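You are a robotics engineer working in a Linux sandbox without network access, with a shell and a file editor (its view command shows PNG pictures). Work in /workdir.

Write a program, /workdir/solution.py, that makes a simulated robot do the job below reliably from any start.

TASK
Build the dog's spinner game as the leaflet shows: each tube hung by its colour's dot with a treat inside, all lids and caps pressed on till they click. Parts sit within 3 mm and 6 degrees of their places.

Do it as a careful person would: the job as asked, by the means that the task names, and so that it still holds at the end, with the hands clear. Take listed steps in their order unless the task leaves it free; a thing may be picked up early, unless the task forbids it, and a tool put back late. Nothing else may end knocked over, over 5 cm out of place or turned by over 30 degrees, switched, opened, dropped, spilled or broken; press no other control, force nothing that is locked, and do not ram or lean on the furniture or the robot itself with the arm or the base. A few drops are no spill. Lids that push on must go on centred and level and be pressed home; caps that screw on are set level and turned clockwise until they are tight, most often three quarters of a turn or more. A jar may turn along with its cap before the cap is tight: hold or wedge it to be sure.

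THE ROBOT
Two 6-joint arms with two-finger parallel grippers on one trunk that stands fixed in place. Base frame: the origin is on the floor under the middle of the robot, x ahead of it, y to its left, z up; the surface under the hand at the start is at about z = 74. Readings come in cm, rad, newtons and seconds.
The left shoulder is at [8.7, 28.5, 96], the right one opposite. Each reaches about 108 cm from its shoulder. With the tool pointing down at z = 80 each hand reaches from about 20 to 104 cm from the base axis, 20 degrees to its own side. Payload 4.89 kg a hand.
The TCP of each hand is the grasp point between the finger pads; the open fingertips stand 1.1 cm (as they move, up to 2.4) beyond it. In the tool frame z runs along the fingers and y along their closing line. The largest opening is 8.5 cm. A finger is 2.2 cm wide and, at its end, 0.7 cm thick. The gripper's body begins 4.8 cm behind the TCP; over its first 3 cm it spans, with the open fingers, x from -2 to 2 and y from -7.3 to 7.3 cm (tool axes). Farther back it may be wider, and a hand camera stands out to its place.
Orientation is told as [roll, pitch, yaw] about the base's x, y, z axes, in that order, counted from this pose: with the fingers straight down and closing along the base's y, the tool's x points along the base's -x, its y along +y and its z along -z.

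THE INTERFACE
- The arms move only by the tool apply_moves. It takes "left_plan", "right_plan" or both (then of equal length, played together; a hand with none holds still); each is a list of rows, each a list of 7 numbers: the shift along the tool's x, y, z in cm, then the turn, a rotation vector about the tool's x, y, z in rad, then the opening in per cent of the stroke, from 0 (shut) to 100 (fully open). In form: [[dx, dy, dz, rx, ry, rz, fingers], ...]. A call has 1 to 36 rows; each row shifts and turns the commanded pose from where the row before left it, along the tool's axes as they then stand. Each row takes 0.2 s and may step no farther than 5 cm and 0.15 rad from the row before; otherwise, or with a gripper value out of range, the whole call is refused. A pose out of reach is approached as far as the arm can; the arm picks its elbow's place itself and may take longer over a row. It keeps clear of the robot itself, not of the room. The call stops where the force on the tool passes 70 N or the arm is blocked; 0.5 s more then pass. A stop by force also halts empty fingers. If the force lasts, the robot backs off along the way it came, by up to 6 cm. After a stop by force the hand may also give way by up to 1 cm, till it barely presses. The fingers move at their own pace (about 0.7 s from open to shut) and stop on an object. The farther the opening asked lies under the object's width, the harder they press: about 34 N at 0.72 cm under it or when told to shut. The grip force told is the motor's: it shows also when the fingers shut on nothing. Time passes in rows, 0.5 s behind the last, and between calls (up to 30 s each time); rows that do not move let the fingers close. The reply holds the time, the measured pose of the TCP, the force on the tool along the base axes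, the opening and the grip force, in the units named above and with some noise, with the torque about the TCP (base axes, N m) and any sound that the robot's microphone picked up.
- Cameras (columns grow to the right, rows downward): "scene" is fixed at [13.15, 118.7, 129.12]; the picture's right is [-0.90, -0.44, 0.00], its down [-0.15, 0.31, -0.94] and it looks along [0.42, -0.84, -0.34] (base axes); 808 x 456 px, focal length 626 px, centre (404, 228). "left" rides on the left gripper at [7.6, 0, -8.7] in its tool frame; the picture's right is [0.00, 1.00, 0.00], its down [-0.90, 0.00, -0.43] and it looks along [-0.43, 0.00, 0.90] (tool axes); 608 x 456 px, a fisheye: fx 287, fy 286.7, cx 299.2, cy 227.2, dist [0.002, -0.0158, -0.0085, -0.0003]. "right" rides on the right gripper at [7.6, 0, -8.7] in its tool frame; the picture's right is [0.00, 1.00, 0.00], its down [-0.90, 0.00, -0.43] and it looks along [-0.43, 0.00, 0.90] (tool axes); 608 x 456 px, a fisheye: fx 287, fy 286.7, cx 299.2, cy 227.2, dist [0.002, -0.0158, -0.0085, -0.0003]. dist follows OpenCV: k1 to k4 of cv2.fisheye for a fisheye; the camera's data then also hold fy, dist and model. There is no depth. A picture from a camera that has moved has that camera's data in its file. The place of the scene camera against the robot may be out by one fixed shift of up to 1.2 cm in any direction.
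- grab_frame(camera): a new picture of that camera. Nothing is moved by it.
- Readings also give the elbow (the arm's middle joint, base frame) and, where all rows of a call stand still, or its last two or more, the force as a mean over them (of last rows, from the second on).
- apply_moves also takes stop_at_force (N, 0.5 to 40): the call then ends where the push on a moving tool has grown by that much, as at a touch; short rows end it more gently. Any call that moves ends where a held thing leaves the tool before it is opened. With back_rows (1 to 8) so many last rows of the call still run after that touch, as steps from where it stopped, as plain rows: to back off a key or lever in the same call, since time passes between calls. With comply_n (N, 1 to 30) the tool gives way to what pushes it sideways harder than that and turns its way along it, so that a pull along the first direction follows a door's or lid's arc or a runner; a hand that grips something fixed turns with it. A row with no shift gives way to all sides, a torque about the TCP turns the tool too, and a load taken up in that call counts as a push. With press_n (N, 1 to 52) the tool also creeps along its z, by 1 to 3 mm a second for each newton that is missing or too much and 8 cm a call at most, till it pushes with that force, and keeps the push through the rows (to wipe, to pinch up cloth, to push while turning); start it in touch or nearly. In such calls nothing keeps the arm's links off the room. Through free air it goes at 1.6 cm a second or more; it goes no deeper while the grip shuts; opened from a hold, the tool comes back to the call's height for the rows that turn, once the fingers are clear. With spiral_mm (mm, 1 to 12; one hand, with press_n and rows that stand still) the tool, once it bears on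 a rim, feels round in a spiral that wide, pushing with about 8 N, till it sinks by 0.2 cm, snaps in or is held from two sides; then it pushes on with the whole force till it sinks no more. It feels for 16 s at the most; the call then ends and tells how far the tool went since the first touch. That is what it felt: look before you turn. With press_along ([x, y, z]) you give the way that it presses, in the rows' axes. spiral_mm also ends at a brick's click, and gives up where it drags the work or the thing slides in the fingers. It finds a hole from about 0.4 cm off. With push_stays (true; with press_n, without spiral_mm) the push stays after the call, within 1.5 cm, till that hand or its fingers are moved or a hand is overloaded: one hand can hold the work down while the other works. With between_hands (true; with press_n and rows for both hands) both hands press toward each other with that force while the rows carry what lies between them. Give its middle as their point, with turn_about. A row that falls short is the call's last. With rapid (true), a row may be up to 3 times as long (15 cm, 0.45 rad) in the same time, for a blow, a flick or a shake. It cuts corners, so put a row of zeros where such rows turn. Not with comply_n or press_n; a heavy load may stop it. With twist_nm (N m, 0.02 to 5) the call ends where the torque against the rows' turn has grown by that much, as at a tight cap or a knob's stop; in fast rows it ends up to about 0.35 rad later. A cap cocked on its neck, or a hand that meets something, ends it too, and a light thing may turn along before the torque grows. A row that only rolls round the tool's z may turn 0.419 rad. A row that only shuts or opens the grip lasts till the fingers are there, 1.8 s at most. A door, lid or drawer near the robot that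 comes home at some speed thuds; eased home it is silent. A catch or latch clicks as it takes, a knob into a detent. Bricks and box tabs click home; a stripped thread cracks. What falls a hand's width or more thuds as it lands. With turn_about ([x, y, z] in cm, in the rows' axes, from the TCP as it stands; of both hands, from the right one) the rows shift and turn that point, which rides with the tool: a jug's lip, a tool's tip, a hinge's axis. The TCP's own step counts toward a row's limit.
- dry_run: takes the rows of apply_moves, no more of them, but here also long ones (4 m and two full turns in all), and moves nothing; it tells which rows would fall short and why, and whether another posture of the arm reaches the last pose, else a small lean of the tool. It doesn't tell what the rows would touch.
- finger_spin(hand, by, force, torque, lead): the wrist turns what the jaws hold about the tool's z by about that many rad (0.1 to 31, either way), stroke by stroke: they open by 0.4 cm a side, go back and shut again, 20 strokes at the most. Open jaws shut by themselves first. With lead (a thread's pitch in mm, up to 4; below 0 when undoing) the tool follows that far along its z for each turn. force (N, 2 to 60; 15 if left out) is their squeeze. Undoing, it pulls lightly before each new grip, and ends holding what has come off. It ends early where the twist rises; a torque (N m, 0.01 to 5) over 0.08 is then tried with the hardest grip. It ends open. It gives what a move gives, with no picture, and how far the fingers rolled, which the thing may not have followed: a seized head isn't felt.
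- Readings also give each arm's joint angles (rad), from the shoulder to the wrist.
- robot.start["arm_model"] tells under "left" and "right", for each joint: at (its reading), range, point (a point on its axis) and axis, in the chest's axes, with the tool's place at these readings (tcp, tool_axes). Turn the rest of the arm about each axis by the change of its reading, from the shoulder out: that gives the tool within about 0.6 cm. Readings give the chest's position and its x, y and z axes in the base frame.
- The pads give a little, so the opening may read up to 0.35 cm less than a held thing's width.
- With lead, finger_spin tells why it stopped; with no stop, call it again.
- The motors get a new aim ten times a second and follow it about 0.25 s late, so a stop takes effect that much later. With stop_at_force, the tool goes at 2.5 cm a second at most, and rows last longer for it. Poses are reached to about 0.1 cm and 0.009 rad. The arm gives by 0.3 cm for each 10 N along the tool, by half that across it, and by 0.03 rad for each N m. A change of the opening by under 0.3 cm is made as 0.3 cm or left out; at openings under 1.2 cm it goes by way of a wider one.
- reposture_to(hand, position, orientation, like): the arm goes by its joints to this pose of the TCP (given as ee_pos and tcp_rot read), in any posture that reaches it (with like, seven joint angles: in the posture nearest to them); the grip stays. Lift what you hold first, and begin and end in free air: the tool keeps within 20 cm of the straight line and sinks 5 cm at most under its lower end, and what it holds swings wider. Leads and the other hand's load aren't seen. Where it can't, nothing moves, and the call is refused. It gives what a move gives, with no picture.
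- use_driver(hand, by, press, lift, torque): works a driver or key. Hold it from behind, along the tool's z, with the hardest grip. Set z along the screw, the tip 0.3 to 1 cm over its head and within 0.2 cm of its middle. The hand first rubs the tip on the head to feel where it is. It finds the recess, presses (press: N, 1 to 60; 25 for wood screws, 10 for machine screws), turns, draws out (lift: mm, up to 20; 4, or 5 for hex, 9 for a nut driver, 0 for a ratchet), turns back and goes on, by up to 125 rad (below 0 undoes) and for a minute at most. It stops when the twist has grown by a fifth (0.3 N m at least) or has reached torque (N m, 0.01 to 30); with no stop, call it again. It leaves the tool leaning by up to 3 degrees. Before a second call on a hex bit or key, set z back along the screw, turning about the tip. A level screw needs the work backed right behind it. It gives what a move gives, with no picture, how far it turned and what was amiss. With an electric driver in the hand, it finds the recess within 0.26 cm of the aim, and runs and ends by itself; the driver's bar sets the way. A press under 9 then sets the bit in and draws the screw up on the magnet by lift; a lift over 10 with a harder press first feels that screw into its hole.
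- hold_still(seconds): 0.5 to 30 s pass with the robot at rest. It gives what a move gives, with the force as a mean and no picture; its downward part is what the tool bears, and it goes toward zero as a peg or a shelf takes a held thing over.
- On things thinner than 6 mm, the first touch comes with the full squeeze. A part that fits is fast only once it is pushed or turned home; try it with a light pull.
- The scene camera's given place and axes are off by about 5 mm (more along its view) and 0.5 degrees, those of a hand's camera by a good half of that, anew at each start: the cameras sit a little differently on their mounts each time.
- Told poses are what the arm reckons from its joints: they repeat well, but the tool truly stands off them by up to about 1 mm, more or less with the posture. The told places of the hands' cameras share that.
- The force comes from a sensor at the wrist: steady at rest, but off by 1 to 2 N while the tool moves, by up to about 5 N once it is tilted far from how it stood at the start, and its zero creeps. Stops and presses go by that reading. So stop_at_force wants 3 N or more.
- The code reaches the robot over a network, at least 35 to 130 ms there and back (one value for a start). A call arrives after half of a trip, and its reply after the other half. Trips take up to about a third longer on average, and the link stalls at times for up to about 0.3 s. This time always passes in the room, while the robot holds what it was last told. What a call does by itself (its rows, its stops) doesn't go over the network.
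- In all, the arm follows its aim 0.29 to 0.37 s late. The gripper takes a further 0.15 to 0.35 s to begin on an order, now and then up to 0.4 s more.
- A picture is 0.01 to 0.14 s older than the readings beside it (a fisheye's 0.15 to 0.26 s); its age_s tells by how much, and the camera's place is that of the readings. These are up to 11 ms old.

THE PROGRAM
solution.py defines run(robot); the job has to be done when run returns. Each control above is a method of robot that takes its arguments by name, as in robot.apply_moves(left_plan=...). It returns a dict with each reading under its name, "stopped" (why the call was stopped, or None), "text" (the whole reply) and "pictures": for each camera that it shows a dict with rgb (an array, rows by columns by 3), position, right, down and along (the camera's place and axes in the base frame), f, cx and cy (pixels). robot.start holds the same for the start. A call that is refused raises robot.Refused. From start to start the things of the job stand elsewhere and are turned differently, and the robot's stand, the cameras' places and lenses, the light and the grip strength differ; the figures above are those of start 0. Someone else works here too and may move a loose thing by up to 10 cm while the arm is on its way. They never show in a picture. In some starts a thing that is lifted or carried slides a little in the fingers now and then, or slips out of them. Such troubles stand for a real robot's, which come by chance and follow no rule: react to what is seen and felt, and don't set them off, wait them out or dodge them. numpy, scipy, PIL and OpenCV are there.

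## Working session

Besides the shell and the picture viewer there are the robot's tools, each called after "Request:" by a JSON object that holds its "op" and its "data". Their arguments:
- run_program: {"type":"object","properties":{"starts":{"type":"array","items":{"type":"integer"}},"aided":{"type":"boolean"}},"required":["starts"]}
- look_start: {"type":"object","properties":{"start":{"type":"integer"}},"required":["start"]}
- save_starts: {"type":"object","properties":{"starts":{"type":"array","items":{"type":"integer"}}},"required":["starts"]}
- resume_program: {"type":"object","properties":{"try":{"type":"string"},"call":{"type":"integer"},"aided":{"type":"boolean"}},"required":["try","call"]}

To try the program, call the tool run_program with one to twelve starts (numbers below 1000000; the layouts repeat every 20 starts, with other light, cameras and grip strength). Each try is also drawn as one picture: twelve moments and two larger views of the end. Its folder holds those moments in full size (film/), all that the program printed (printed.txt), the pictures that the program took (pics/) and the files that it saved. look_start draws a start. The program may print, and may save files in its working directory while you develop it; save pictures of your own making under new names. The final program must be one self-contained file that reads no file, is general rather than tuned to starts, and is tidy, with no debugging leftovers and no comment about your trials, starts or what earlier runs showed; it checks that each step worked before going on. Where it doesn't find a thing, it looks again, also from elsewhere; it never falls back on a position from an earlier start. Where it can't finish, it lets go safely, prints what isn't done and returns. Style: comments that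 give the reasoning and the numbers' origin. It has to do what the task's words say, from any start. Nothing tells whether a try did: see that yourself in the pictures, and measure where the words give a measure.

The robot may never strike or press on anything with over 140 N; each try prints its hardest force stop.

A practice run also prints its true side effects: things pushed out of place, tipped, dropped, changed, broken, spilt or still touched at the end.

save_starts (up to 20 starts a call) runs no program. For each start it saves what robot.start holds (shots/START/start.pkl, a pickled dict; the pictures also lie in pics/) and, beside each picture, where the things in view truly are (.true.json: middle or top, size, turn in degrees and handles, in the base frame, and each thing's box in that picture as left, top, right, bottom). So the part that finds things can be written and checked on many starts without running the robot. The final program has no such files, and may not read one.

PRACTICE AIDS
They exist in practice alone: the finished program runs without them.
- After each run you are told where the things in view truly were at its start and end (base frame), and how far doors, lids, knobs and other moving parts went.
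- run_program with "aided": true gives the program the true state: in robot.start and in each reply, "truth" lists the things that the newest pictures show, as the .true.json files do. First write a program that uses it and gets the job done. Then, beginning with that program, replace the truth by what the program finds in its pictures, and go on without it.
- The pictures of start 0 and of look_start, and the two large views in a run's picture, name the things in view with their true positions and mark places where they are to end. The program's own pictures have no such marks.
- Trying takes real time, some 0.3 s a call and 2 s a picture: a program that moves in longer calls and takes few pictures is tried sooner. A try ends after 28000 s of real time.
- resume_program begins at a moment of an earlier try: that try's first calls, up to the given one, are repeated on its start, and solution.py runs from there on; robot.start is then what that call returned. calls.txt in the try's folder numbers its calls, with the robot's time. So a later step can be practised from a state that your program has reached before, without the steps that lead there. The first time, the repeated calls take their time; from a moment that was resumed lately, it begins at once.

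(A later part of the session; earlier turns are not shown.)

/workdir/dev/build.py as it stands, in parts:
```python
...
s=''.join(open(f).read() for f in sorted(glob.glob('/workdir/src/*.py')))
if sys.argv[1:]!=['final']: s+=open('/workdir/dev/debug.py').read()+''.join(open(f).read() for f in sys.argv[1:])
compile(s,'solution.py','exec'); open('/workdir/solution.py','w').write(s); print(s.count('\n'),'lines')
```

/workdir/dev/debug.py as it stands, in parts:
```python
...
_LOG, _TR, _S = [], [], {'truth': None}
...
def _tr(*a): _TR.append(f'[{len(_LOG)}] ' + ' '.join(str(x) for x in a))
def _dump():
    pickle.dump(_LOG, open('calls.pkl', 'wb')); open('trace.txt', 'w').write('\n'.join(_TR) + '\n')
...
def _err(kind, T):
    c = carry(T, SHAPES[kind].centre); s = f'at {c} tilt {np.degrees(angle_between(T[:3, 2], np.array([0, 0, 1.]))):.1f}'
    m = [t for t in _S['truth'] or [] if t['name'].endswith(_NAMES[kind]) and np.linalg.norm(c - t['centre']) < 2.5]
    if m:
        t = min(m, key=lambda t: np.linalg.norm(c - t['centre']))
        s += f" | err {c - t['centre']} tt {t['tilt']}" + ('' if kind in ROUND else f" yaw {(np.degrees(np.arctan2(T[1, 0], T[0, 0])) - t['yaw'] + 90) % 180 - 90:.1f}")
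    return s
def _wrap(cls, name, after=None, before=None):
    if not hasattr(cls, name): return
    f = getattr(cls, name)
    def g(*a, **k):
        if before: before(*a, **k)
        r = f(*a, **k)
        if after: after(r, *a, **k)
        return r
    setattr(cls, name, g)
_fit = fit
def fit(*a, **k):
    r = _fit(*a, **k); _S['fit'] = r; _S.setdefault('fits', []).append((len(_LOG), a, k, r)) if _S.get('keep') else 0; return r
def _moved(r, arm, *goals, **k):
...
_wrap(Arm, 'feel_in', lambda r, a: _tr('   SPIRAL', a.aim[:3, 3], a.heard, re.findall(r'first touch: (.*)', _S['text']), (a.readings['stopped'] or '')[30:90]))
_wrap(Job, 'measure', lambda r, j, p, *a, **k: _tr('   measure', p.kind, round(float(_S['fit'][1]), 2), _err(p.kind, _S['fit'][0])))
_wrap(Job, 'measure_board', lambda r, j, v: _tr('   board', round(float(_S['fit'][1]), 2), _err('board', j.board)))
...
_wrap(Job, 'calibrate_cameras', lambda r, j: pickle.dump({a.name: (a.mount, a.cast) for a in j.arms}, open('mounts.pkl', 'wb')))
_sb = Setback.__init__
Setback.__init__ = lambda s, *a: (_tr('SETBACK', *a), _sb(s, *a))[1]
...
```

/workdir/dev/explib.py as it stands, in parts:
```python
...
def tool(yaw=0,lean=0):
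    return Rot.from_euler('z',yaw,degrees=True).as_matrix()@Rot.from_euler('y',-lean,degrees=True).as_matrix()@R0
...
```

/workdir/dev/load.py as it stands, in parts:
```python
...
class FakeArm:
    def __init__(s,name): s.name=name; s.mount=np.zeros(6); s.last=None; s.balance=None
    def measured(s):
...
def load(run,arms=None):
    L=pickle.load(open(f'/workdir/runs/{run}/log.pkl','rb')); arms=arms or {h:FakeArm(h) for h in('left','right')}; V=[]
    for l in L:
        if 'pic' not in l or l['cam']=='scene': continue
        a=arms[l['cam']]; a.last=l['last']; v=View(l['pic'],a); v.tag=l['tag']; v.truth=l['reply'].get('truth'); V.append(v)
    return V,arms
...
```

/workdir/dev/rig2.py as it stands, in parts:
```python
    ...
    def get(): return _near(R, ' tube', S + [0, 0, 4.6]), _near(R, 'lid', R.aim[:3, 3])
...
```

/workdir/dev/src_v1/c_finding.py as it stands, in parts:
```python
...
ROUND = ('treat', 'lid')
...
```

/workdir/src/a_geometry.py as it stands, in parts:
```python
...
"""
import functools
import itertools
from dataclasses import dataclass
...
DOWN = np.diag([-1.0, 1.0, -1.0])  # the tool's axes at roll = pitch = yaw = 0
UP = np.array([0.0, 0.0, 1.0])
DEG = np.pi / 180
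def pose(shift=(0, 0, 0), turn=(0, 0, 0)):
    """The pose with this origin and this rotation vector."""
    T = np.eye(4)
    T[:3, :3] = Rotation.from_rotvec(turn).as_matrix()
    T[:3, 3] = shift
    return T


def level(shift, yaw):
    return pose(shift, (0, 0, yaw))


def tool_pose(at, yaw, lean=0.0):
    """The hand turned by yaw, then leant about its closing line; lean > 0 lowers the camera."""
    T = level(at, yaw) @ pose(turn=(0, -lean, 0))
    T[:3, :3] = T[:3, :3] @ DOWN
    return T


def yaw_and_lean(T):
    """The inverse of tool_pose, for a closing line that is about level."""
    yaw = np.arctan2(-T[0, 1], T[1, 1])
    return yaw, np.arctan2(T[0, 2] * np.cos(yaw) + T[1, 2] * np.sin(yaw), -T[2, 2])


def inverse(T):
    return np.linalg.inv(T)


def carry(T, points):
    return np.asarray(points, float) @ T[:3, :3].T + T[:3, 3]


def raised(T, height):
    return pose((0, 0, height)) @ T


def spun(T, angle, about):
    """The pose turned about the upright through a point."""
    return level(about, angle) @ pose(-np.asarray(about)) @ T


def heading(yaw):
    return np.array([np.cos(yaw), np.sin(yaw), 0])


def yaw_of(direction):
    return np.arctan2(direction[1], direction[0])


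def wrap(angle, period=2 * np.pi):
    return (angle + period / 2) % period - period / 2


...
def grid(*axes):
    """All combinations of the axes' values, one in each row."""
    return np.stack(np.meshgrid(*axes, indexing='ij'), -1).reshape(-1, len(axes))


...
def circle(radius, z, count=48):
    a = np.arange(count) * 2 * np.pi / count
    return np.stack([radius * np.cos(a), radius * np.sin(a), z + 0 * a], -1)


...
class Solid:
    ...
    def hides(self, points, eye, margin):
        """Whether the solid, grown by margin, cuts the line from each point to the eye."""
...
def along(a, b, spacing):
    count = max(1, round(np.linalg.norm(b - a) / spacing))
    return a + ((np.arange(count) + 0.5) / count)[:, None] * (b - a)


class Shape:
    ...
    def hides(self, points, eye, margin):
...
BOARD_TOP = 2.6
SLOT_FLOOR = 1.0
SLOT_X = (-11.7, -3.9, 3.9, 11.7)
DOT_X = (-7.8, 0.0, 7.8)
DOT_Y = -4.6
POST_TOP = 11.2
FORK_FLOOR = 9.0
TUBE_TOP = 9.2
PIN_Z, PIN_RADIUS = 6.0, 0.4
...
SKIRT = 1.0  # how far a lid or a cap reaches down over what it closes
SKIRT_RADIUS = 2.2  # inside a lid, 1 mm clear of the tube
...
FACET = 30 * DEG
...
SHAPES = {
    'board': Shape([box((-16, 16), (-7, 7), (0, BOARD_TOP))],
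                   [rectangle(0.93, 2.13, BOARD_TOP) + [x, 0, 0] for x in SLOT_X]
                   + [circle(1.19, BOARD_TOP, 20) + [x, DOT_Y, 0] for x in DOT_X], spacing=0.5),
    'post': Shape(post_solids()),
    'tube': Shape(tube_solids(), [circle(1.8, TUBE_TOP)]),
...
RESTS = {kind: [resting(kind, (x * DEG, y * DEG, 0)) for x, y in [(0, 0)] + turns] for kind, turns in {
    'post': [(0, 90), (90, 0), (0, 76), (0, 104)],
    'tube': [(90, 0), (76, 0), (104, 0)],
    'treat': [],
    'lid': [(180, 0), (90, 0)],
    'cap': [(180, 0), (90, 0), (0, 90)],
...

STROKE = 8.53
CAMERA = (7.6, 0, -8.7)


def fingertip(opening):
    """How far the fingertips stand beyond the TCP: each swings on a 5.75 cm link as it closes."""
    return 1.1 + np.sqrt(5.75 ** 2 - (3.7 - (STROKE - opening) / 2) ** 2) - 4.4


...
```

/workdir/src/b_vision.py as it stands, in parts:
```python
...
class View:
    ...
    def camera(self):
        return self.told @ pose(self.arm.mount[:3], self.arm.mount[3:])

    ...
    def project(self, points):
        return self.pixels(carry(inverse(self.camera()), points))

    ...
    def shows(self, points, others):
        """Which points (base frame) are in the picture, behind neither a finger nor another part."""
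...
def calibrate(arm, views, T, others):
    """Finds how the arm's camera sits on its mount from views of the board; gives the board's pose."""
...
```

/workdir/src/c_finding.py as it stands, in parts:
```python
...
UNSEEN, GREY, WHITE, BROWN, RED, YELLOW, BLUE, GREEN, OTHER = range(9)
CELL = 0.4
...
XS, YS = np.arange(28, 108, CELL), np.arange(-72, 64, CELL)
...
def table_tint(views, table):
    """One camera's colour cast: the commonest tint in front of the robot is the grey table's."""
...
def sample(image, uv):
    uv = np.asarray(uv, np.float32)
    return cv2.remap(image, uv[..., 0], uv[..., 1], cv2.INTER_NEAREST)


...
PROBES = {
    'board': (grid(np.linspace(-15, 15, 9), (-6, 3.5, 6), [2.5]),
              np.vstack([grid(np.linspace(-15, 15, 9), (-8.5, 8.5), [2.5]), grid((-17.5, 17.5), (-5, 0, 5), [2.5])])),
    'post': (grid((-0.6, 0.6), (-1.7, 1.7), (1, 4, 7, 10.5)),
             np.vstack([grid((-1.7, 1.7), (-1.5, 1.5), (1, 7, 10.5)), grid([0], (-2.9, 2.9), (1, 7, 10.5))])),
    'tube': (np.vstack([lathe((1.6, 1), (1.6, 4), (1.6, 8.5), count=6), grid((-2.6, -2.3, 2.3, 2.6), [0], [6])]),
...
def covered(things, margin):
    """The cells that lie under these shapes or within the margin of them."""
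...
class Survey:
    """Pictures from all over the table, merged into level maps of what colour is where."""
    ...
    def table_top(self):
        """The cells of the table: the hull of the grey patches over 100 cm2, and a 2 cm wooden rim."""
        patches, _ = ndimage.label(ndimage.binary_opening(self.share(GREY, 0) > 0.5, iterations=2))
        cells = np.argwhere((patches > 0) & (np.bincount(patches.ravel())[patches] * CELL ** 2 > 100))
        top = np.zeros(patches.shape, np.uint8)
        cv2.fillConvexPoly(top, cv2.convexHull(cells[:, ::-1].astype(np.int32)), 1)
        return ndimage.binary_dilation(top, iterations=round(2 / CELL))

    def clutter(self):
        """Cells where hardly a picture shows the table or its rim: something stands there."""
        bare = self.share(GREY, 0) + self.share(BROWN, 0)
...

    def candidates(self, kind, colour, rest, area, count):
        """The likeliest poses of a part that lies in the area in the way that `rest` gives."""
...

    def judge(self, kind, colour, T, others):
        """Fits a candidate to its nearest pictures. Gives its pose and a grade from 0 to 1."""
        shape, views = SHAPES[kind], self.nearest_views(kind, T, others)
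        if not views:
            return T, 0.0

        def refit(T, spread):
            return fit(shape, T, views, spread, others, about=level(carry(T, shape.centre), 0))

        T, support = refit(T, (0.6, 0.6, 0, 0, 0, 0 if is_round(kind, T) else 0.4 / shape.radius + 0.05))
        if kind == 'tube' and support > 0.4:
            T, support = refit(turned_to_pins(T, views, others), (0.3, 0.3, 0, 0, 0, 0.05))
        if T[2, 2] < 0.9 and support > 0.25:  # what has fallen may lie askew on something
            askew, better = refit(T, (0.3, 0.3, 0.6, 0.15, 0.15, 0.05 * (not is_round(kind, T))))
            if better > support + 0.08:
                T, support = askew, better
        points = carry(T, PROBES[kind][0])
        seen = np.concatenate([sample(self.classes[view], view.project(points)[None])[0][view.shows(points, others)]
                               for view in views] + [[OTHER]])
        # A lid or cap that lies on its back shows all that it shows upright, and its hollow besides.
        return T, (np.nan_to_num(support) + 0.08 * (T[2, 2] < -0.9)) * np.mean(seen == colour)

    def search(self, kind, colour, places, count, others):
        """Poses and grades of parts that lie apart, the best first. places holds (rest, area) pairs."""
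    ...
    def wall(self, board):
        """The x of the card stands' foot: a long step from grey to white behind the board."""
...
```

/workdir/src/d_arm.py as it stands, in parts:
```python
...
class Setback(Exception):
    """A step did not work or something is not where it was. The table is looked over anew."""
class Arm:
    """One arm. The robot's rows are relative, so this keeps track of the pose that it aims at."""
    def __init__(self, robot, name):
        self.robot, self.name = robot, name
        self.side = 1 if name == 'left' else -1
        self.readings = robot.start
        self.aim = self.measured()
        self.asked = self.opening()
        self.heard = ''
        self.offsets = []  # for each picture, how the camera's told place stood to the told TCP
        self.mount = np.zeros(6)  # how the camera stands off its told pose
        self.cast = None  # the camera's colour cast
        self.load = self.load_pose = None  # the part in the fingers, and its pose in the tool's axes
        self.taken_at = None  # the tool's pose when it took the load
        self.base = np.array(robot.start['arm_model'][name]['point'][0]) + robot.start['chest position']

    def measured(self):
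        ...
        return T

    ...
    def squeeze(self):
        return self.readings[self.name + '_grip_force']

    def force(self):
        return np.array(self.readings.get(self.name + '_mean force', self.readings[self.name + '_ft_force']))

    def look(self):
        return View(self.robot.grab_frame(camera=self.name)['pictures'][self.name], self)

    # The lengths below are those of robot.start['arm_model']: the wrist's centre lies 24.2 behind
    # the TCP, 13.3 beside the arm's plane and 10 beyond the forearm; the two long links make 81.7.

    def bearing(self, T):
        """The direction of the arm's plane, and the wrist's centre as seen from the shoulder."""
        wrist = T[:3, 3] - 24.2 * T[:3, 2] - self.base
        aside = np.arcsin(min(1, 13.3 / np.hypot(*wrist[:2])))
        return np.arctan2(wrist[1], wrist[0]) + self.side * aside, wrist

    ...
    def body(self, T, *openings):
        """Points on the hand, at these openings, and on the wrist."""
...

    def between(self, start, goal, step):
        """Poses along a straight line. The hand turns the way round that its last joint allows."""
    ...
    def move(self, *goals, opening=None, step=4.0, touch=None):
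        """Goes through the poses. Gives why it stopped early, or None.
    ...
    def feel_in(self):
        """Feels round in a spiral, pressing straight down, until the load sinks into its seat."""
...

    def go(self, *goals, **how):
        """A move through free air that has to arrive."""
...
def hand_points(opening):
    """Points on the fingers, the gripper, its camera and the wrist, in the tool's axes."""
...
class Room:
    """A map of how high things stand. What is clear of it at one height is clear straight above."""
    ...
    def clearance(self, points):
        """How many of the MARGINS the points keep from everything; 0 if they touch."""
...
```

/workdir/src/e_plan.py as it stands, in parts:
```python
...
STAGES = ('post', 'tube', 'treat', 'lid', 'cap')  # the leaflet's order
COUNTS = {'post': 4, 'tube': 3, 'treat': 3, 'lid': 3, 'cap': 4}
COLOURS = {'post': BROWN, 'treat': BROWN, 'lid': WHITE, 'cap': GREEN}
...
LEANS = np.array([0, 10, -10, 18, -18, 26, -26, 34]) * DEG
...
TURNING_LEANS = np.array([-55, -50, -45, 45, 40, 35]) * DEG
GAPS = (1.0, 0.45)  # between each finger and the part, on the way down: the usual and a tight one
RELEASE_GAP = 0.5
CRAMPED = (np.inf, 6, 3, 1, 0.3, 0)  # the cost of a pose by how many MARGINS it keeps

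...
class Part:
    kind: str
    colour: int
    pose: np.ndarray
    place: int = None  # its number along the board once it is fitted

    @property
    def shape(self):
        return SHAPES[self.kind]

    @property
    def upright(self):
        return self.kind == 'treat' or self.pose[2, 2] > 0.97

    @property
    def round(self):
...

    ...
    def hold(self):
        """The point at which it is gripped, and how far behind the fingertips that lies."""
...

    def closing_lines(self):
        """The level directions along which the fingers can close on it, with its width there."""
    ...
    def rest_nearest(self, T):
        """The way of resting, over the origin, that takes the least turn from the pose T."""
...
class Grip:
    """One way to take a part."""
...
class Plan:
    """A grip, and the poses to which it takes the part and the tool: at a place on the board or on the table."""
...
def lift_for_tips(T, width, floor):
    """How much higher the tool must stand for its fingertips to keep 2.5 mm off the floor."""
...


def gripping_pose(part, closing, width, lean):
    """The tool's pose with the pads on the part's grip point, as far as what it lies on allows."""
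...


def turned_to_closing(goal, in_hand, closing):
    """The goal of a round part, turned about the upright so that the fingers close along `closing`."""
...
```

View /workdir/runs/023_start24/film.png

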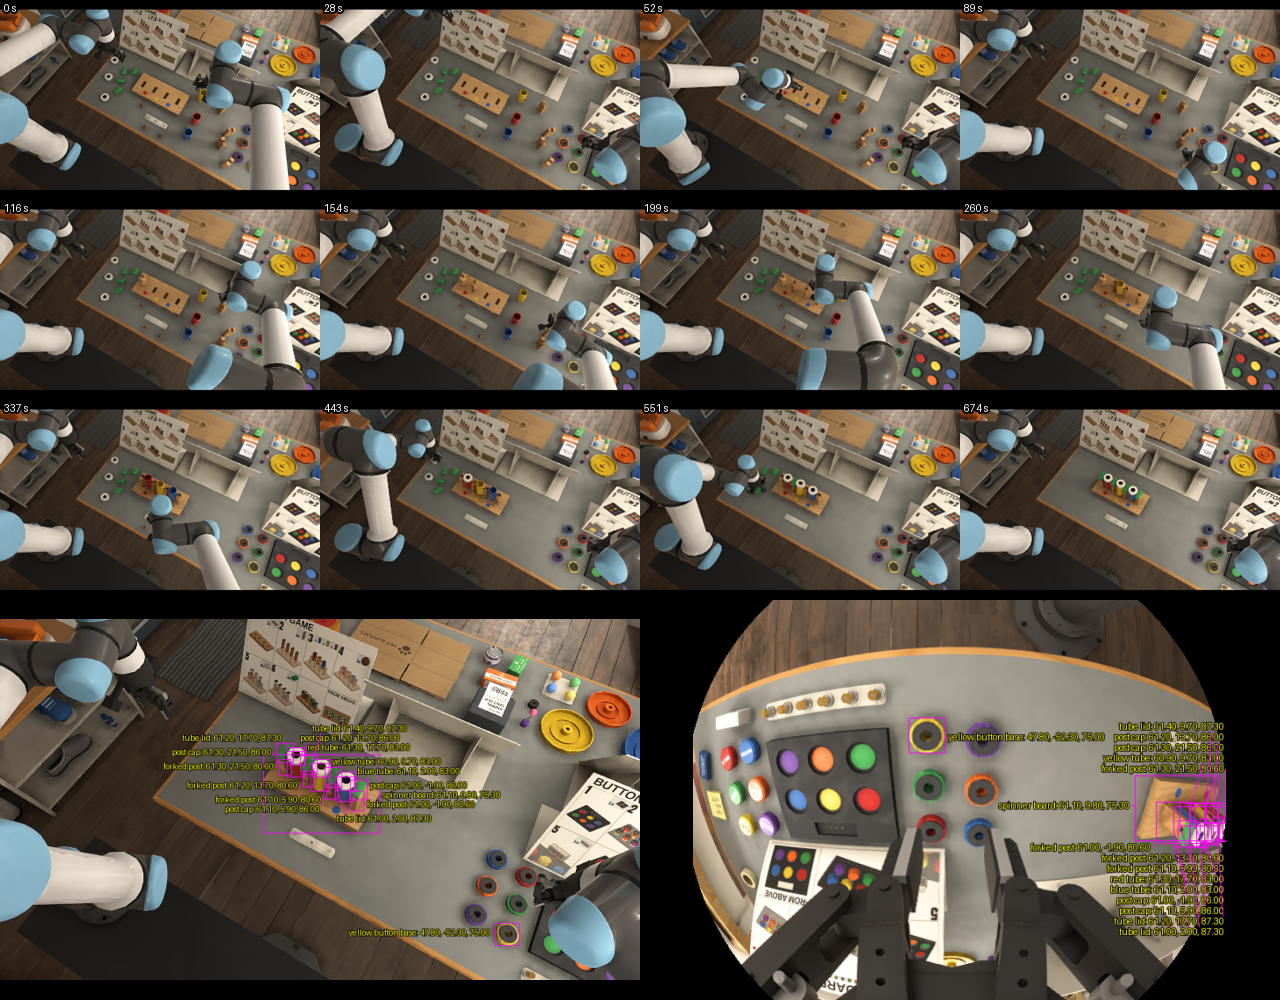

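```bash
cd /workdir && grep -n "" runs/023_start24/trace.txt | sed -n 140,300p | cut -c1-170 | grep -v "board 0\|board 1" | head -120
```

```text
140:[152]    measure treat 1.0 at [49.55 15.53 75.14] tilt 0.0 | err [0.25 0.03 0.04] tt 0
141:[153]    move l z 76.98 miss [-0.05 -0.03 -0.11] F [-0.09  0.73  0.45] op 2.13 6.1  
142:[154]    measure treat 0.81 at [49.55 15.49 75.12] tilt 0.0 | err [0.25 0.09 0.02] tt 1
143:[154]    load [-0.    0.04  1.86] [0.17 0.11]
144:[154] INSTALL treat 0
145:[157]    measure treat 0.76 at [61.52 17.66 93.2 ] tilt 0.2 | err [0.22 0.06 0.  ] tt 1
146:[157]    load [-0.04  0.01  1.88] [0.17 0.11]
148:[157]    measure tube 0.85 at [61.46 17.6  83.11] tilt 0.7 | err [0.06 0.   0.11] tt 4 yaw 0.1
149:[158]    move l z 91.6 miss [-0.07 -0.02 -0.07] F [0.24 0.26 0.17] op 2.13 6.0  
150:[159]    measure treat 0.85 at [61.47 17.58 89.7 ] tilt 0.2 | err [ 0.27 -0.02 -0.  ] tt 1
151:[159]    load [-0.03  0.    1.9 ] [0.17 0.11]
153:[160]    move l z 90.64 miss [-0.03 -0.07 -0.05] F [0.57 0.73 0.58] op 2.13 5.7  
154:[161]    move l z 90.65 miss [-0.04 -0.07 -0.06] F [0.52 0.73 0.68] op 3.18 0.0  
155:[161] PICK treat right [38.56 -2.85 74.04] yaw/lean [-0.  0.] w 2.2 4.2 cost 0.0
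156:[165]    measure treat 1.0 at [38.59 -2.86 75.14] tilt 0.0 | err [-0.01 -0.06  0.04] tt 0
157:[166]    move r z 76.87 miss [ 0.06 -0.04 -0.  ] F [ 0.42  0.28 -0.22] op 4.2 0.0  
158:[167]    measure treat 1.0 at [38.57 -2.82 75.14] tilt 0.0 | err [-0.03 -0.02  0.04] tt 0
159:[168]    move r z 76.87 miss [ 0.06 -0.04 -0.  ] F [ 0.38  0.22 -0.18] op 2.13 3.2  
160:[169]    measure treat 0.82 at [38.6  -2.87 75.11] tilt 0.0 | err [-0.    0.03  0.01] tt 1
161:[169]    load [-0.07  0.03  1.76] [0.11 0.11]
162:[169] INSTALL treat 1
163:[172]    measure treat 0.76 at [61.33  9.82 93.14] tilt 0.2 | err [ 0.03  0.02 -0.06] tt 1
164:[172]    load [-0.12 -0.05  1.78] [0.11 0.11]
166:[172]    measure tube 0.77 at [61.05  9.8  83.11] tilt 0.7 | err [-0.05 -0.    0.11] tt 1 yaw 1.2
167:[173]    move r z 91.48 miss [ 0.06 -0.08 -0.04] F [ 0.23  0.71 -0.37] op 2.13 3.7  
168:[174]    measure treat 0.76 at [61.06  9.77 89.68] tilt 0.2 | err [ 0.06 -0.03 -0.02] tt 1
169:[174]    load [-0.14 -0.01  1.8 ] [0.11 0.11]
171:[175]    move r z 90.45 miss [ 0.07 -0.03  0.02] F [ 0.43  0.49 -0.46] op 2.13 4.4  
172:[176]    move r z 90.45 miss [ 0.06 -0.03  0.02] F [ 0.56  0.29 -0.38] op 3.25 0.0 thud 
173:[176] PICK treat left [38.7   7.06 74.04] yaw/lean [-0.  0.] w 2.2 4.2 cost 0.0
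174:[180]    measure treat 1.0 at [38.77  7.13 75.14] tilt 0.0 | err [0.17 0.03 0.04] tt 0
175:[181]    move l z 77.01 miss [ 0.01 -0.03 -0.14] F [0.1  0.41 0.27] op 4.2 0.0  
176:[182]    measure treat 1.0 at [38.83  7.14 75.15] tilt 0.0 | err [0.23 0.04 0.05] tt 0
177:[183]    move l z 77.01 miss [ 0.01 -0.03 -0.14] F [0.   0.39 0.24] op 2.13 3.8  
178:[184]    measure treat 0.94 at [38.84  7.13 75.12] tilt 0.0 | err [0.24 0.03 0.02] tt 0
179:[184]    load [-0.08  0.03  1.89] [-0.11  0.11]
180:[184] INSTALL treat 2
181:[187]    measure treat 0.91 at [61.02  2.06 93.25] tilt 0.2 | err [ 0.32  0.06 -0.05] tt 1
182:[187]    load [-0.09  0.03  1.93] [-0.11  0.11]
184:[187]    measure tube 0.82 at [61.17  2.02 83.1 ] tilt 0.2 | err [0.17 0.02 0.1 ] tt 0 yaw 0.3
185:[188]    move l z 91.63 miss [ 0.05  0.   -0.05] F [0.33 0.23 0.6 ] op 2.13 4.2  
186:[189]    measure treat 0.82 at [61.12  1.99 89.69] tilt 0.3 | err [ 0.22 -0.01 -0.01] tt 1
187:[189]    load [-0.11  0.01  1.94] [-0.11  0.11]
189:[190]    move l z 90.66 miss [ 0.06  0.06 -0.04] F [0.22 0.51 0.83] op 2.13 4.3  
190:[191]    move l z 90.66 miss [ 0.06  0.06 -0.04] F [0.16 0.56 0.69] op 3.15 0.1 thud 
191:[191] PICK lid left [43.35 37.88 74.04] yaw/lean [-0.  0.] w 4.9 6.9 cost 0.0
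192:[194]    measure lid 0.66 at [43.43 37.95 74.74] tilt 0.0 | err [ 0.13 -0.05  0.04] tt 0
193:[195]    move l z 76.5 miss [-0.06  0.03 -0.02] F [0.3 0.4 0.7] op 6.96 0.2  
194:[196]    measure lid 0.8 at [43.43 38.   74.82] tilt 0.0 | err [0.13 0.   0.12] tt 0
195:[197]    move l z 76.51 miss [-0.07  0.02 -0.03] F [0.23 0.26 0.89] op 4.93 28.5  
196:[198]    measure lid 0.87 at [43.38 37.99 74.9 ] tilt 0.2 | err [ 0.08 -0.01  0.2 ] tt 0
197:[198]    load [0.12 0.02 1.61] [-0.    0.27]
198:[198] INSTALL lid 0
199:[201]    measure lid 0.72 at [61.48 19.47 92.85] tilt 0.4 | err [ 0.08 -0.03  0.25] tt 0
200:[201]    load [ 0.27 -0.07  1.61] [-0.18  0.25]
202:[201]    measure tube 0.8 at [61.48 17.59 83.12] tilt 2.9 | err [ 0.18 -0.01  0.12] tt 3 yaw 0.0
203:[202]    move l z 91.06 miss [-0.06 -0.06 -0.04] F [ 0.06  0.14 -0.06] op 4.93 28.9  
204:[203]    measure lid 0.73 at [61.32 17.68 89.46] tilt 0.4 | err [ 0.12 -0.02  0.26] tt 0
205:[203]    load [ 0.26 -0.08  1.6 ] [-0.18  0.25]
207:[204]    move l z 89.82 miss [-0.02 -0.12 -1.31] F [ 0.5  0.3 -0.7] op 4.93 29.0  TOUCH
208:[207]    measure lid 0.63 at [61.19 19.59 92.83] tilt 0.4 | err [ 0.09 -0.01  0.23] tt 1
209:[207]    load [ 0.29 -0.11  1.63] [-0.25  0.23]
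211:[207]    measure tube 0.79 at [61.42 17.62 83.11] tilt 1.0 | err [ 0.12 -0.08  0.11] tt 1 yaw -1.0
212:[208]    move l z 91.06 miss [ 0.04 -0.   -0.02] F [0.4  0.26 0.56] op 4.93 28.4  
213:[209]    measure lid 0.68 at [61.33 17.63 89.43] tilt 0.5 | err [ 0.13 -0.07  0.23] tt 1
214:[209]    load [ 0.26 -0.08  1.62] [-0.5   0.23]
216:[210]    move l z 89.23 miss [-0.03  0.02 -0.7 ] F [-0.1 -0.2  1.8] op 4.93 28.5  TOUCH
217:[211]    move l z 89.2 miss [ 0.02 -0.04 -0.37] F [-0.68  0.15  9.09] op 4.93 28.8  
218:[212]    move l z 89.21 miss [ 0.01 -0.06 -0.78] F [-0.02  0.05 17.36] op 4.93 29.3  
219:[213]    move l z 88.97 miss [ 0.03 -0.08 -0.94] F [-0.71  0.39 21.25] op 4.93 28.8 snap 
220:[215]    move l z 89.15 miss [-0.03  0.06  0.02] F [ 0.16  0.15 -0.16] op 5.92 0.1  
221:[215] PICK lid left [68.41 48.03 74.04] yaw/lean [-0.  0.] w 4.9 6.9 cost 0.0
222:[218]    measure lid 0.67 at [68.51 48.06 74.74] tilt 0.0
223:[219]    move l z 76.46 miss [0.04 0.04 0.02] F [0.21 0.13 0.66] op 6.93 0.0  
224:[220]    measure lid 0.82 at [68.47 48.12 74.82] tilt 0.0
225:[221]    move l z 76.47 miss [0.04 0.04 0.01] F [0.21 0.13 0.73] op 4.87 28.5  
226:[222]    measure lid 0.88 at [68.44 48.09 74.88] tilt 0.2
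227:[222]    load [ 0.03 -0.    1.59] [0.17 0.03]
228:[222] INSTALL lid 1
229:[225]    measure lid 0.69 at [61.35 11.73 93.19] tilt 0.0
230:[225]    load [ 0.2 -0.1  1.6] [ 0.   -0.01]
232:[225]    measure tube 0.79 at [61.26  9.85 83.15] tilt 1.3 | err [ 0.16 -0.05  0.15] tt 1 yaw 0.3
233:[226]    move l z 91.0 miss [-0.1  -0.    0.05] F [0.21 0.47 0.2 ] op 4.87 28.6  
234:[227]    measure lid 0.68 at [61.15  9.95 89.39] tilt 0.1
235:[227]    load [ 0.21 -0.09  1.61] [-0.05 -0.01]
237:[228]    move l z 89.21 miss [-0.07 -0.08 -0.66] F [ 0.  -0.3  2.5] op 4.87 28.6  TOUCH
238:[229]    move l z 89.19 miss [ 0.02 -0.04 -0.38] F [-0.64  0.42  9.21] op 4.87 28.5  
239:[230]    move l z 89.17 miss [ 0.01 -0.04 -0.76] F [-0.33 -0.07 16.93] op 4.87 28.4  
240:[231]    move l z 88.96 miss [ 0.03 -0.07 -0.95] F [-0.38  0.05 20.77] op 4.87 28.3  
241:[232]    move l z 88.5 miss [ 0.07 -0.1  -0.89] F [-0.09  0.86 19.97] op 4.83 27.6  
242:[233]    move l z 88.16 miss [ 0.09 -0.1  -0.95] F [-0.8   0.06 19.38] op 4.76 24.9  
243:[234]    move l z 88.03 miss [ 0.12 -0.12 -1.22] F [-3.23  0.64 25.98] op 4.76 25.3 snap 
244:[236]    move l z 88.23 miss [ 0.    0.04 -0.04] F [ 0.34  0.07 -0.11] op 5.88 0.2  
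245:[236] PICK lid left [56.01 44.1  74.04] yaw/lean [-45.   0.] w 4.9 6.9 cost 0.1
246:[239]    measure lid 0.56 at [56.09 44.09 74.74] tilt 0.0
247:[240]    move l z 76.48 miss [ 0.04 -0.02 -0.  ] F [0.34 0.38 0.38] op 6.89 0.0  
248:[241]    measure lid 0.74 at [56.11 44.17 74.82] tilt 0.0
249:[242]    move l z 76.5 miss [ 0.04 -0.02 -0.02] F [0.37 0.43 0.45] op 4.76 29.0  
250:[243]    measure lid 0.85 at [56.1  44.22 74.9 ] tilt 0.2
251:[243]    load [0.05 0.13 1.6 ] [-0.1  -0.03]
252:[243] INSTALL lid 2
253:[246]    measure lid 0.66 at [61.35  3.89 93.28] tilt 0.5
254:[246]    load [ 0.16 -0.09  1.6 ] [-0.29 -0.05]
256:[246]    measure tube 0.87 at [61.2   2.   83.11] tilt 1.0 | err [0.1  0.   0.11] tt 1 yaw 0.2
257:[247]    move l z 91.04 miss [-0.    0.06 -0.04] F [-0.41  0.67  0.58] op 4.76 29.2  
258:[248]    measure lid 0.67 at [61.07  2.   89.46] tilt 0.2
259:[248]    load [ 0.19 -0.09  1.58] [-0.17 -0.09]
261:[249]    move l z 89.2 miss [ 0.03  0.   -0.71] F [-0.1  0.2  2. ] op 4.76 28.7  TOUCH
262:[250]    move l z 89.18 miss [ 0.03 -0.03 -0.38] F [-0.69  0.65  8.63] op 4.76 28.7  
263:[251]    move l z 89.12 miss [-0.03 -0.06 -0.72] F [-0.38  0.1  16.06] op 4.76 29.4  
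264:[252]    move l z 89.04 miss [ 0.   -0.04 -1.04] F [-2.27  1.04 21.41] op 4.76 28.7 snap 
265:[254]    move l z 89.12 miss [-0.05 -0.01  0.02] F [0.07 0.35 0.22] op 5.88 0.0  
266:[254] PICK cap left [57.11 35.65 74.04] yaw/lean [18.  0.] w 4.9 6.9 cost 0.0
267:[257]    measure cap 0.84 at [57.21 35.67 74.89] tilt 0.0 | err [ 0.21 -0.03  0.09] tt 0 yaw 0.0
268:[258]    move l z 76.46 miss [ 0.   -0.02  0.02] F [-0.19  0.66  0.39] op 6.89 0.1  
269:[259]    measure cap 0.8 at [57.22 35.76 74.9 ] tilt 0.0 | err [0.22 0.06 0.1 ] tt 0 yaw -0.3
270:[260]    move l z 76.48 miss [-0.   -0.02 -0.  ] F [-0.36  0.62  0.54] op 4.87 28.8  
271:[261]    measure cap 0.86 at [57.24 35.63 74.93] tilt 0.1 | err [0.14 0.03 0.03] tt 0 yaw 0.0
272:[261]    load [-0.01 -0.03  1.55] [0.04 0.04]
273:[261] INSTALL cap 1
```

```bash
cd /workdir && rm src/f_job.py && cat > src/f_scene.py <<'EOF'


# ---------------------------------------------------------------------------- what is where

TABLE = 74.0  # as the task gives it; the cameras measure it anew on the board
FOUND = 0.5  # the share of its outline that a part must show where it is thought to be
LIKELY, DOUBTFUL = 0.42, 0.2  # grades in the survey's pictures, which are taken from farther off


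class Scene:
    """The board, the parts and what else stands on the table, as last seen."""

    def __init__(self):
        self.table = TABLE
        self.board = None
        self.dots = None  # the colours of the three places for tubes
        self.parts = []
        self.top = self.clutter = np.zeros((len(XS), len(YS)), bool)
        self.wall = XS[-1]

    def things(self, *but):
        """The shapes and poses of the board and all parts but these."""
        things = [(part.shape, part.pose) for part in self.parts if part not in but]
        return things + ([(SHAPES['board'], self.board)] if self.board is not None and 'board' not in but else [])

    def room(self, *but):
        return Room(self.things(*but), self.clutter, self.wall, self.table)

    def aloft(self, T, carried=()):
        """The pose straight over T in which the hand, and the points that it carries, clear all
        parts, also a post that someone has set down elsewhere."""
        tops = [carry(part.pose, part.shape.corners)[:, 2].max() for part in self.parts if part.place is not None]
        lowest = carry(T, [*hand_points(4.0), *carried])[:, 2].min()
        return raised(T, max(0, max(tops + [self.table + POST_TOP]) + 1.3 - lowest))

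    def loose(self, kind=None):
        return [part for part in self.parts if part.place is None and kind in (None, part.kind)]

    def strays(self):
        """The loose parts that have fallen over or lie on something."""
        return [part for part in self.loose() if not part.upright or part.middle()[2] > self.table + part.shape.centre[2] + 1]

    def fitted(self, kind, place):
        return next((part for part in self.parts if part.kind == kind and part.place == place), None)

    def open_places(self, kind):
        return [place for place in range(COUNTS[kind]) if not self.fitted(kind, place)]

    def stage(self):
        """The kind of part whose turn it is; None when all are fitted."""
        return next((kind for kind in STAGES if self.open_places(kind)), None)

    def mates(self, kind, place):
        """The fitted parts that take this one."""
        if kind == 'tube':
            return [self.fitted('post', place), self.fitted('post', place + 1)]
        return [] if kind == 'post' else [self.fitted('post' if kind == 'cap' else 'tube', place)]

    def home(self, kind, place):
        """The pose in which a part belongs. The slots hold the posts upright, so all follows from the board."""
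        hung = SLOT_FLOOR + FORK_FLOOR + PIN_RADIUS - PIN_Z
        height = {'post': SLOT_FLOOR, 'tube': hung, 'treat': hung + 0.3, 'lid': hung + TUBE_TOP - SKIRT,
                  'cap': SLOT_FLOOR + POST_TOP - SKIRT}[kind]
        x = (SLOT_X if kind in ('post', 'cap') else DOT_X)[place]
        return level(carry(self.board, (x, 0, height)), yaw_of(self.board[:3, 0]))

    def mouth(self, place):
        return carry(self.fitted('tube', place).pose, (0, 0, TUBE_TOP))

    def shift_board(self, T):
        """Takes a new measure of the board; what is fitted to it goes along."""
        for part in self.parts:
            if part.place is not None:
                part.pose = T @ inverse(self.board) @ part.pose
        self.board = T

    def forget(self, part):
        """A part is not where it was thought to be; neither is what was fitted to it."""
        gone = [part] + [other for other in self.parts if other.place is not None and part in self.mates(other.kind, other.place)]
        self.parts = [other for other in self.parts if other not in gone]

    # ---- measuring in close pictures

    def measure(self, part, view, spread, about=None):
        """Fits the part to a new picture. Gives whether it is there."""
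        about = level(part.middle(), 0) if about is None else about
        T, support = fit(part.shape, part.pose, [view], spread, self.things(part), about)
        if support > FOUND:
            part.pose = T
        return support > FOUND

    def measure_board(self, view):
        flat = level(self.board[:3, 3], yaw_of(self.board[:3, 0]))
        T, support = fit(SHAPES['board'], flat, [view], (0.4, 0.4, 0.15, 0.004, 0.004, 0.02), self.things('board'))
        if not support > FOUND:
            raise Setback('the board is not where it was')
        self.shift_board(T)

    def measure_swing(self, tube, view):
        """A hung tube swings on its pins. Gives whether it is there."""
        return self.measure(tube, view, (0.05, 0.05, 0.05, 0.1, 0, 0), tube.pose @ pose((0, 0, PIN_Z)))

    def has_gone(self, part, view):
        """Whether the picture shows the part's place well, and the part is not there."""
        others = self.things(part)
        if view.shows(carry(part.pose, PROBES[part.kind][0]), others).mean() < 0.7:
            return False
        spread = (0.4, 0.4, 0, 0, 0, 0 if part.round else 0.05)
        return fit(part.shape, part.pose, [view], spread, others, level(part.middle(), 0))[1] < 0.35

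    # ---- finding things in a survey

    def find_board(self, survey):
        shape, tried = SHAPES['board'], []
        orders = [self.dots] if self.dots else list(itertools.permutations((RED, YELLOW, BLUE)))
        for T in survey.candidates('board', BROWN, np.eye(4), survey.table_top(), 2):
            views = sorted(survey.views, key=lambda view: np.linalg.norm(view.camera()[:3, 3] - T[:3, 3]))[:6]
            for half_turn in (0, np.pi):
                found, support = fit(shape, T @ level((0, 0, 0), half_turn), views, (1, 1, 0.5, 0, 0, 0.05))
                # The outline fits both ways round; the dots lie along one side only.
                dots = carry(found, [(x, DOT_Y, BOARD_TOP) for x in DOT_X])
                seen = np.array([sample(survey.classes[view], view.project(dots)[None])[0] for view in views])
                order = max(orders, key=lambda order: (seen == order).sum())
                tried.append((np.nan_to_num(support) + (seen == order).mean(), found, order))
        if not tried or max(entry[0] for entry in tried) < 0.6:
            raise Setback('the board is not to be seen')
        _, found, self.dots = max(tried, key=lambda entry: entry[0])
        self.shift_board(found)
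        self.top, self.wall = survey.table_top(), survey.wall(found)

    def missing(self):
        """The kinds, colours and numbers of the parts not found yet, the tall ones first: they hide the others."""
        wanted = [('tube', colour, 1) for colour in self.dots]
        wanted += [(kind, COLOURS[kind], COUNTS[kind]) for kind in ('post', 'cap', 'lid', 'treat')]
        lacking = [(kind, colour, count - sum((part.kind, part.colour) == (kind, colour) for part in self.parts))
                   for kind, colour, count in wanted]
        return [entry for entry in lacking if entry[2]]

    def confirm_parts(self, survey):
        """Forgets the loose parts that the survey doesn't show where they were."""
        for part in self.loose():
            part.pose, grade = survey.judge(part.kind, part.colour, part.pose, self.things(part))
            if grade < LIKELY or not part.upright:
                self.forget(part)

    def find_parts(self, survey, fallen):
        """Looks for the missing parts: upright on the table or, if they may have fallen, in any
        way and on the board too. Gives the points that want a closer look."""
        board = covered([(SHAPES['board'], self.board)], 0)
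        hints = []
        for kind, colour, count in self.missing():
            others = self.things()
            area = self.top & (XS < self.wall)[:, None] & ~covered(self.things('board'), 0.6)
            places = [(rest, area & ~board) for rest in (RESTS[kind] if fallen else RESTS[kind][:1])]
            if fallen:
                places += [(raised(rest, BOARD_TOP), area & board) for rest in RESTS[kind]]
            for T, grade in survey.search(kind, colour, places, count + 2, others)[:count + 1]:
                part = Part(kind, colour, T)
                if count and grade > LIKELY and (not fallen or survey.saw_closely(part.middle())):
                    self.parts.append(part)
                    count -= 1
                elif count and grade > DOUBTFUL and not survey.saw_closely(part.middle()):
                    hints.append(part.middle())
        self.clutter = survey.clutter() & ~covered(self.things(), 2.5)
        return hints
EOF
cat > src/g_planner.py <<'EOF'


# ---------------------------------------------------------------------------- choosing what to do


def cheapest(plans):
    return min(filter(None, plans), key=lambda plan: plan.cost, default=None)


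class Planner:
    """Chooses the next part, the arm and the grip, so that both ends of the way are in reach and free."""

    def __init__(self, scene, arms):
        self.scene, self.arms = scene, arms
        self.failed = []  # grips that came to nothing; others are preferred to those like them

    def strain(self, arm, T, room, *openings, carried=()):
        """The cost of taking this pose from above: infinite if out of reach or in the way of something."""
        slack = min(arm.slack(T), arm.slack(self.scene.aloft(T, carried)))
        if slack < 0.5 or T[1, 3] * arm.side < -28:  # farther across is the other arm's side
            return np.inf
        return CRAMPED[room.clearance(arm.body(T, *openings))] + 0.4 * max(0, 3 - slack)

    def grip(self, arm, part, T, width, room):
        """The grip with the tool in this pose, or None."""
        yaw, lean = yaw_and_lean(T)
        # An upright hand sees and presses best; one that leans its camera up sees least.
        cost = abs(lean) / (10 * DEG) * (1 if lean > 0 else 1.4) + 0.1 * abs(yaw)
        cost += 1.5 * (part.kind == 'post' and width > 2) + 0.01 * max(0, -T[1, 3] * arm.side)
        cost += 4 * sum(other.arm is arm and np.allclose(other.tool[:, 3], T[:, 3], atol=2)
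                        and other.tool[:3, 1] @ T[:3, 1] > 0.9 for other in self.failed)
        turns = (-FACET / 2, FACET / 2) if part.kind == 'lid' and part.upright else (0,)  # to feel for its flats
        grips = []
        for k, gap in enumerate(GAPS):
            strain = max(self.strain(arm, spun(T, turn, part.middle()), room, width, width + 2 * gap,
                                     carried=carry(inverse(T) @ part.pose, part.shape.corners)) for turn in turns)
            if strain < np.inf:
                grips.append(Grip(arm, part, T, width, width + 2 * gap, cost + strain + 3 * k))
            if strain <= CRAMPED[2]:
                break
        return cheapest(grips)

    def grips(self, part):
        room = self.scene.room(part)
        grips = [self.grip(arm, part, gripping_pose(part, closing, width, lean), width, room)
                 for arm, (closing, width), lean in itertools.product(self.arms, part.closing_lines(), LEANS)]
        return sorted(filter(None, grips), key=lambda grip: grip.cost)

    def turning_grips(self, part):
        """Grips from which a quarter turn about the closing line sets the part more upright,
        each with the way in which it then rests."""
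        room, found = self.scene.room(part), []
        for (closing, width), lean in itertools.product(part.closing_lines(), TURNING_LEANS):
            T = gripping_pose(part, closing, width, lean)
            rest = part.rest_nearest(pose(turn=np.sign(lean) * np.pi / 2 * closing) @ part.pose)
            if rest[2, 2] > part.pose[2, 2] + 0.4:
                # The fingertips must keep off the table at that end too.
                there = rest @ inverse(part.pose) @ T
                T = part.pose @ inverse(rest) @ raised(there, lift_for_tips(there, width, 0))
                found += [(self.grip(arm, part, T, width, room), rest) for arm in self.arms]
        return sorted((entry for entry in found if entry[0]), key=lambda entry: entry[0].cost)

    def placing(self, grip, goal, room, place=None):
        """The plan that takes the gripped part to the goal, or None."""
        in_hand = grip.in_hand()
        T = goal @ inverse(in_hand)
        cost = grip.cost + 0.1 * abs(yaw_and_lean(T)[0]) + self.strain(
            grip.arm, T, room, grip.width, grip.width + 2 * RELEASE_GAP, carried=carry(in_hand, grip.part.shape.corners))
        if place is None:
            cost += CRAMPED[room.clearance(carry(raised(goal, 0.3), grip.part.shape.points))]
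        return Plan(grip, goal, T, cost, place) if cost < np.inf else None

    def direct_plan(self, kind, place, grips):
        """The cheapest plan that takes one of the grips to the place, or None."""
        scene, best = self.scene, None
        home, room = scene.home(kind, place), scene.room(*scene.mates(kind, place))
        if kind == 'treat':  # it is let go with its middle just over the tube's mouth
            home = level(scene.mouth(place) - 0.15 * UP, 0)
        # A lid that is held from front and back keeps its tube from tipping on the pins under the push.
        lines = [scene.board[:3, k] for k in ((0, 1) if kind in ('post', 'treat') else (1,))]
        for grip in grips:
            if best and grip.cost >= best.cost:
                break
            if kind == 'tube' and grip.part.colour != scene.dots[place]:
                continue
            in_hand = grip.in_hand()
            if grip.part.round:
                goals = [turned_to_closing(home, in_hand, sign * line) for line in lines for sign in (1, -1)]
            else:
                goals = [home, home @ level((0, 0, 0), np.pi)]
            best = cheapest([best] + [self.placing(grip, goal, room, place) for goal in goals
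                                      if max(abs((goal @ inverse(in_hand))[:3, 1] @ line) for line in lines) > 0.9])
        return best

    def free_spots(self, part):
        """Open spots well within the table's top and the arms' reach, the best first."""
        scene = self.scene
        free = scene.top & (XS < scene.wall)[:, None] & ~scene.clutter & ~covered(scene.things(part), 0)
        space, cells = ndimage.distance_transform_edt(free).ravel() * CELL, grid(XS, YS)
        worth = np.minimum(space, 9) - 0.03 * np.linalg.norm(cells - part.pose[:2, 3], axis=1)
        worth[(space < 4.5) | (cells[:, 0] > 84) | (abs(cells[:, 1]) > 50)] = -np.inf
        spots = []
        while len(spots) < 8 and worth.max() > -np.inf:
            spots.append(cells[worth.argmax()])
            worth[np.linalg.norm(cells - spots[-1], axis=1) < 10] = -np.inf
        return spots

    def table_plans(self, part, options):
        """For each free spot and turn, the cheapest way to set the part down there. options holds
        grips, each with the way in which the part is to rest."""
        room = self.scene.room(part)
        for spot, yaw in itertools.product(self.free_spots(part), np.arange(0, 360, 30) * DEG):
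            plan = cheapest(self.placing(grip, level((*spot, self.scene.table), yaw) @ rest, room)
                            for grip, rest in options[:6])
            if plan:
                yield plan

    def moving_plans(self, part):
        """The ways to set the part down elsewhere, resting as it does."""
        rest = part.rest_nearest(part.pose)
        return self.table_plans(part, [(grip, rest) for grip in self.grips(part)])

    def onward_cost(self, part):
        """The cost of the part's next step from where it lies: a quarter turn, or the way to its place."""
        if not part.upright:
            return min([grip.cost for grip, _ in self.turning_grips(part)] + [np.inf])
        if part.kind != self.scene.stage():
            return 0.0
        grips = self.grips(part)
        plan = cheapest(self.direct_plan(part.kind, place, grips) for place in self.scene.open_places(part.kind))
        return plan.cost if plan else np.inf

    def detour_plan(self, part):
        """A plan to set the part down where, and turned so that, its next step can be done."""
        was, judged = part.pose, []
        for plan in sorted(self.moving_plans(part), key=lambda plan: plan.cost):
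            part.pose = plan.goal
            plan.cost += self.onward_cost(part)
            part.pose = was
            judged.append(plan)
            if len(judged) > 8 and cheapest(judged).cost < np.inf:
                break
        return cheapest(plan for plan in judged if plan.cost < np.inf)

    def clearing_plan(self, part):
        """A plan to take the nearest neighbour that can be taken out of a cramped part's way."""
        def distance(T):
            return np.linalg.norm((T - part.pose)[:2, 3])

        for other in sorted(self.scene.loose(), key=lambda other: distance(other.pose)):
            if other is not part and distance(other.pose) < 16:
                plan = cheapest(plan for plan in self.moving_plans(other) if distance(plan.goal) > 20)
                if plan:
                    return plan
        return None

    def next_plan(self):
        scene, kind = self.scene, self.scene.stage()
        for part in scene.strays():  # first, as they may lie in the way
            plan = cheapest(self.table_plans(part, self.turning_grips(part))) or self.detour_plan(part)
            if plan:
                return plan
        ready = [part for part in scene.loose(kind) if part not in scene.strays()]
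        grips = sorted((grip for part in ready for grip in self.grips(part)), key=lambda grip: grip.cost)
        plans = list(filter(None, (self.direct_plan(kind, place, grips) for place in scene.open_places(kind))))
        if plans:  # the hardest place goes first, while there is the widest choice of parts for it
            easiest = min(plan.grip.cost for plan in plans)
            return max((plan for plan in plans if plan.grip.cost < easiest + 4), key=lambda plan: plan.cost)
        for make, parts in ((self.detour_plan, ready), (self.clearing_plan, scene.loose(kind))):
            plan = next(filter(None, map(make, parts)), None)
            if plan:
                return plan
        raise Setback(f'no {kind} is seen where it can be taken')
EOF
cat > src/h_job.py <<'EOF'


# ---------------------------------------------------------------------------- the job

SURVEY_HEIGHT = 31.0  # over the table: the fingertips pass 3 cm over the card stands
TOUCH = 4.0  # stop_at_force wants 3 N or more
STIFFNESS = 17.0  # N for each cm that the aim lies beyond a touch: the arm and the pads give
# How far over its seat a part first meets its mate: the slot's depth, the hubs' way down the posts, the skirt.
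ENTRY = {'post': BOARD_TOP - SLOT_FLOOR, 'tube': 2.5, 'treat': 0, 'lid': SKIRT, 'cap': SKIRT}
SEATED = 0.45  # a part that stops nearer than this to its seat has gone in: the least entry is 1 cm
LID_TURN = 13 * DEG  # a lid sits without strain when its corners lie about midway between the tube's
LID_TILT = 15 * DEG
PATIENCE = 6  # setbacks in a row, with no part gained, after which the job is given up


class Job:
    def __init__(self, robot):
        self.robot = robot
        self.arms = [Arm(robot, 'right'), Arm(robot, 'left')]
        self.scene = Scene()
        self.planner = Planner(self.scene, self.arms)
        self.calibrated = False
        self.doubted = []  # neighbours that seemed moved once; the survey that followed settled that

    # ---- moving about

    def parking(self, arm):
        return tool_pose((48, 48 * arm.side, self.scene.table + SURVEY_HEIGHT), 0)

    def travel(self, arm, goal, opening=None):
        """Straight up, over everything to the goal and straight down to it. The other arm makes way."""
        for other in self.arms:
            if other is not arm and np.linalg.norm(other.aim[:3, 3] - self.parking(other)[:3, 3]) > 3:
                self.route(other, self.parking(other))
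        self.route(arm, goal, opening)

    def route(self, arm, goal, opening=None):
        room, carried, widest = self.scene.room(arm.load), arm.carried(), max(arm.opening(), opening or 0)
        start, end = self.scene.aloft(arm.aim, carried), self.scene.aloft(goal, carried)
        best = None
        # Where the hand would swing into a stand or out of reach, it turns nearer to the robot.
        for back, up in itertools.product((0, 8, 16, 24), (0, 3, 7)):
            turns = [pose((-back, 0, up)) @ T for T in (start, end)] if back or up else []
            corners = [start] + turns + [end]
            worth = min(min(room.clearance(np.vstack([arm.body(T, widest), carry(T, carried)])), 3) * (arm.slack(T) > -0.5)
                        for a, b in zip(corners, corners[1:]) for T in arm.between(a, b, 2.0))
            if best is None or worth > best[0]:
                best = worth, corners
            if worth == 3:
                break
        if not best[0]:
            raise Setback(f'the {arm.name} arm has no free way')
        if start[2, 3] > arm.aim[2, 3] + 0.5:
            arm.go(start)
        arm.go(*best[1][1:], *([goal] if end[2, 3] > goal[2, 3] else []), opening=opening)

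    # ---- looking over the table

    def sweep(self, shift, yaw):
        """Each camera takes six pictures of its half; the farthest row leans to see the stands."""
        views = []
        for arm in self.arms:
            for x, y, lean in ((48, 42, 0), (64, 42, 0), (78, 42, 12), (78, 13, 12), (64, 13, 0), (48, 13, 0)):
                at = (x - shift, (y + shift) * arm.side, self.scene.table + SURVEY_HEIGHT)
                self.travel(arm, tool_pose(at, yaw * arm.side, lean * DEG), STROKE)
                views.append(arm.look())
            if arm.cast is None:
                arm.cast = table_tint(views[-6:], self.scene.table)
        return views

    def close_views(self, point):
        """Up to three pictures of a point from just over the parts, each from another side."""
        arm, views, room = self.arms[int(point[1] > 0)], [], self.scene.room()
        for yaws in ((-70, -45), (0, -20, 20), (70, 45)):
            poses = [self.scene.aloft(tool_pose(point + (2 - lean / 2) * heading(yaw * DEG), yaw * DEG, lean * DEG))
                     for lean in (0, 20) for yaw in yaws]
            poses = [T for T in poses if self.planner.strain(arm, T, room, STROKE) < CRAMPED[1]]
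            if poses:
                self.travel(arm, poses[0], STROKE)
                views.append(arm.look())
        return views

    def calibrate_cameras(self):
        """Four close views of the board, turned and leant, show where each camera really sits."""
        scene, heights = self.scene, []
        for arm in self.arms[::-1]:
            views = []
            x, y = min(scene.board[0, 3] - 2, 76), scene.board[1, 3] + 3 * arm.side
            for back, yaw, lean in ((0, -75, 0), (0, 75, 0), (2, 0, -15), (2, 0, 28)):
                self.travel(arm, tool_pose((x - back, y, scene.table + 17), yaw * DEG, lean * DEG))
                views.append(arm.look())
            for _ in range(3):
                scene.board, support = calibrate(arm, views, scene.board, ())
            if not support > FOUND:
                arm.mount = np.zeros(6)
                raise Setback('the board was not where it had been seen')
            heights.append(scene.board[2, 3])
        scene.table, self.calibrated = np.mean(heights), True

    def look_over_table(self):
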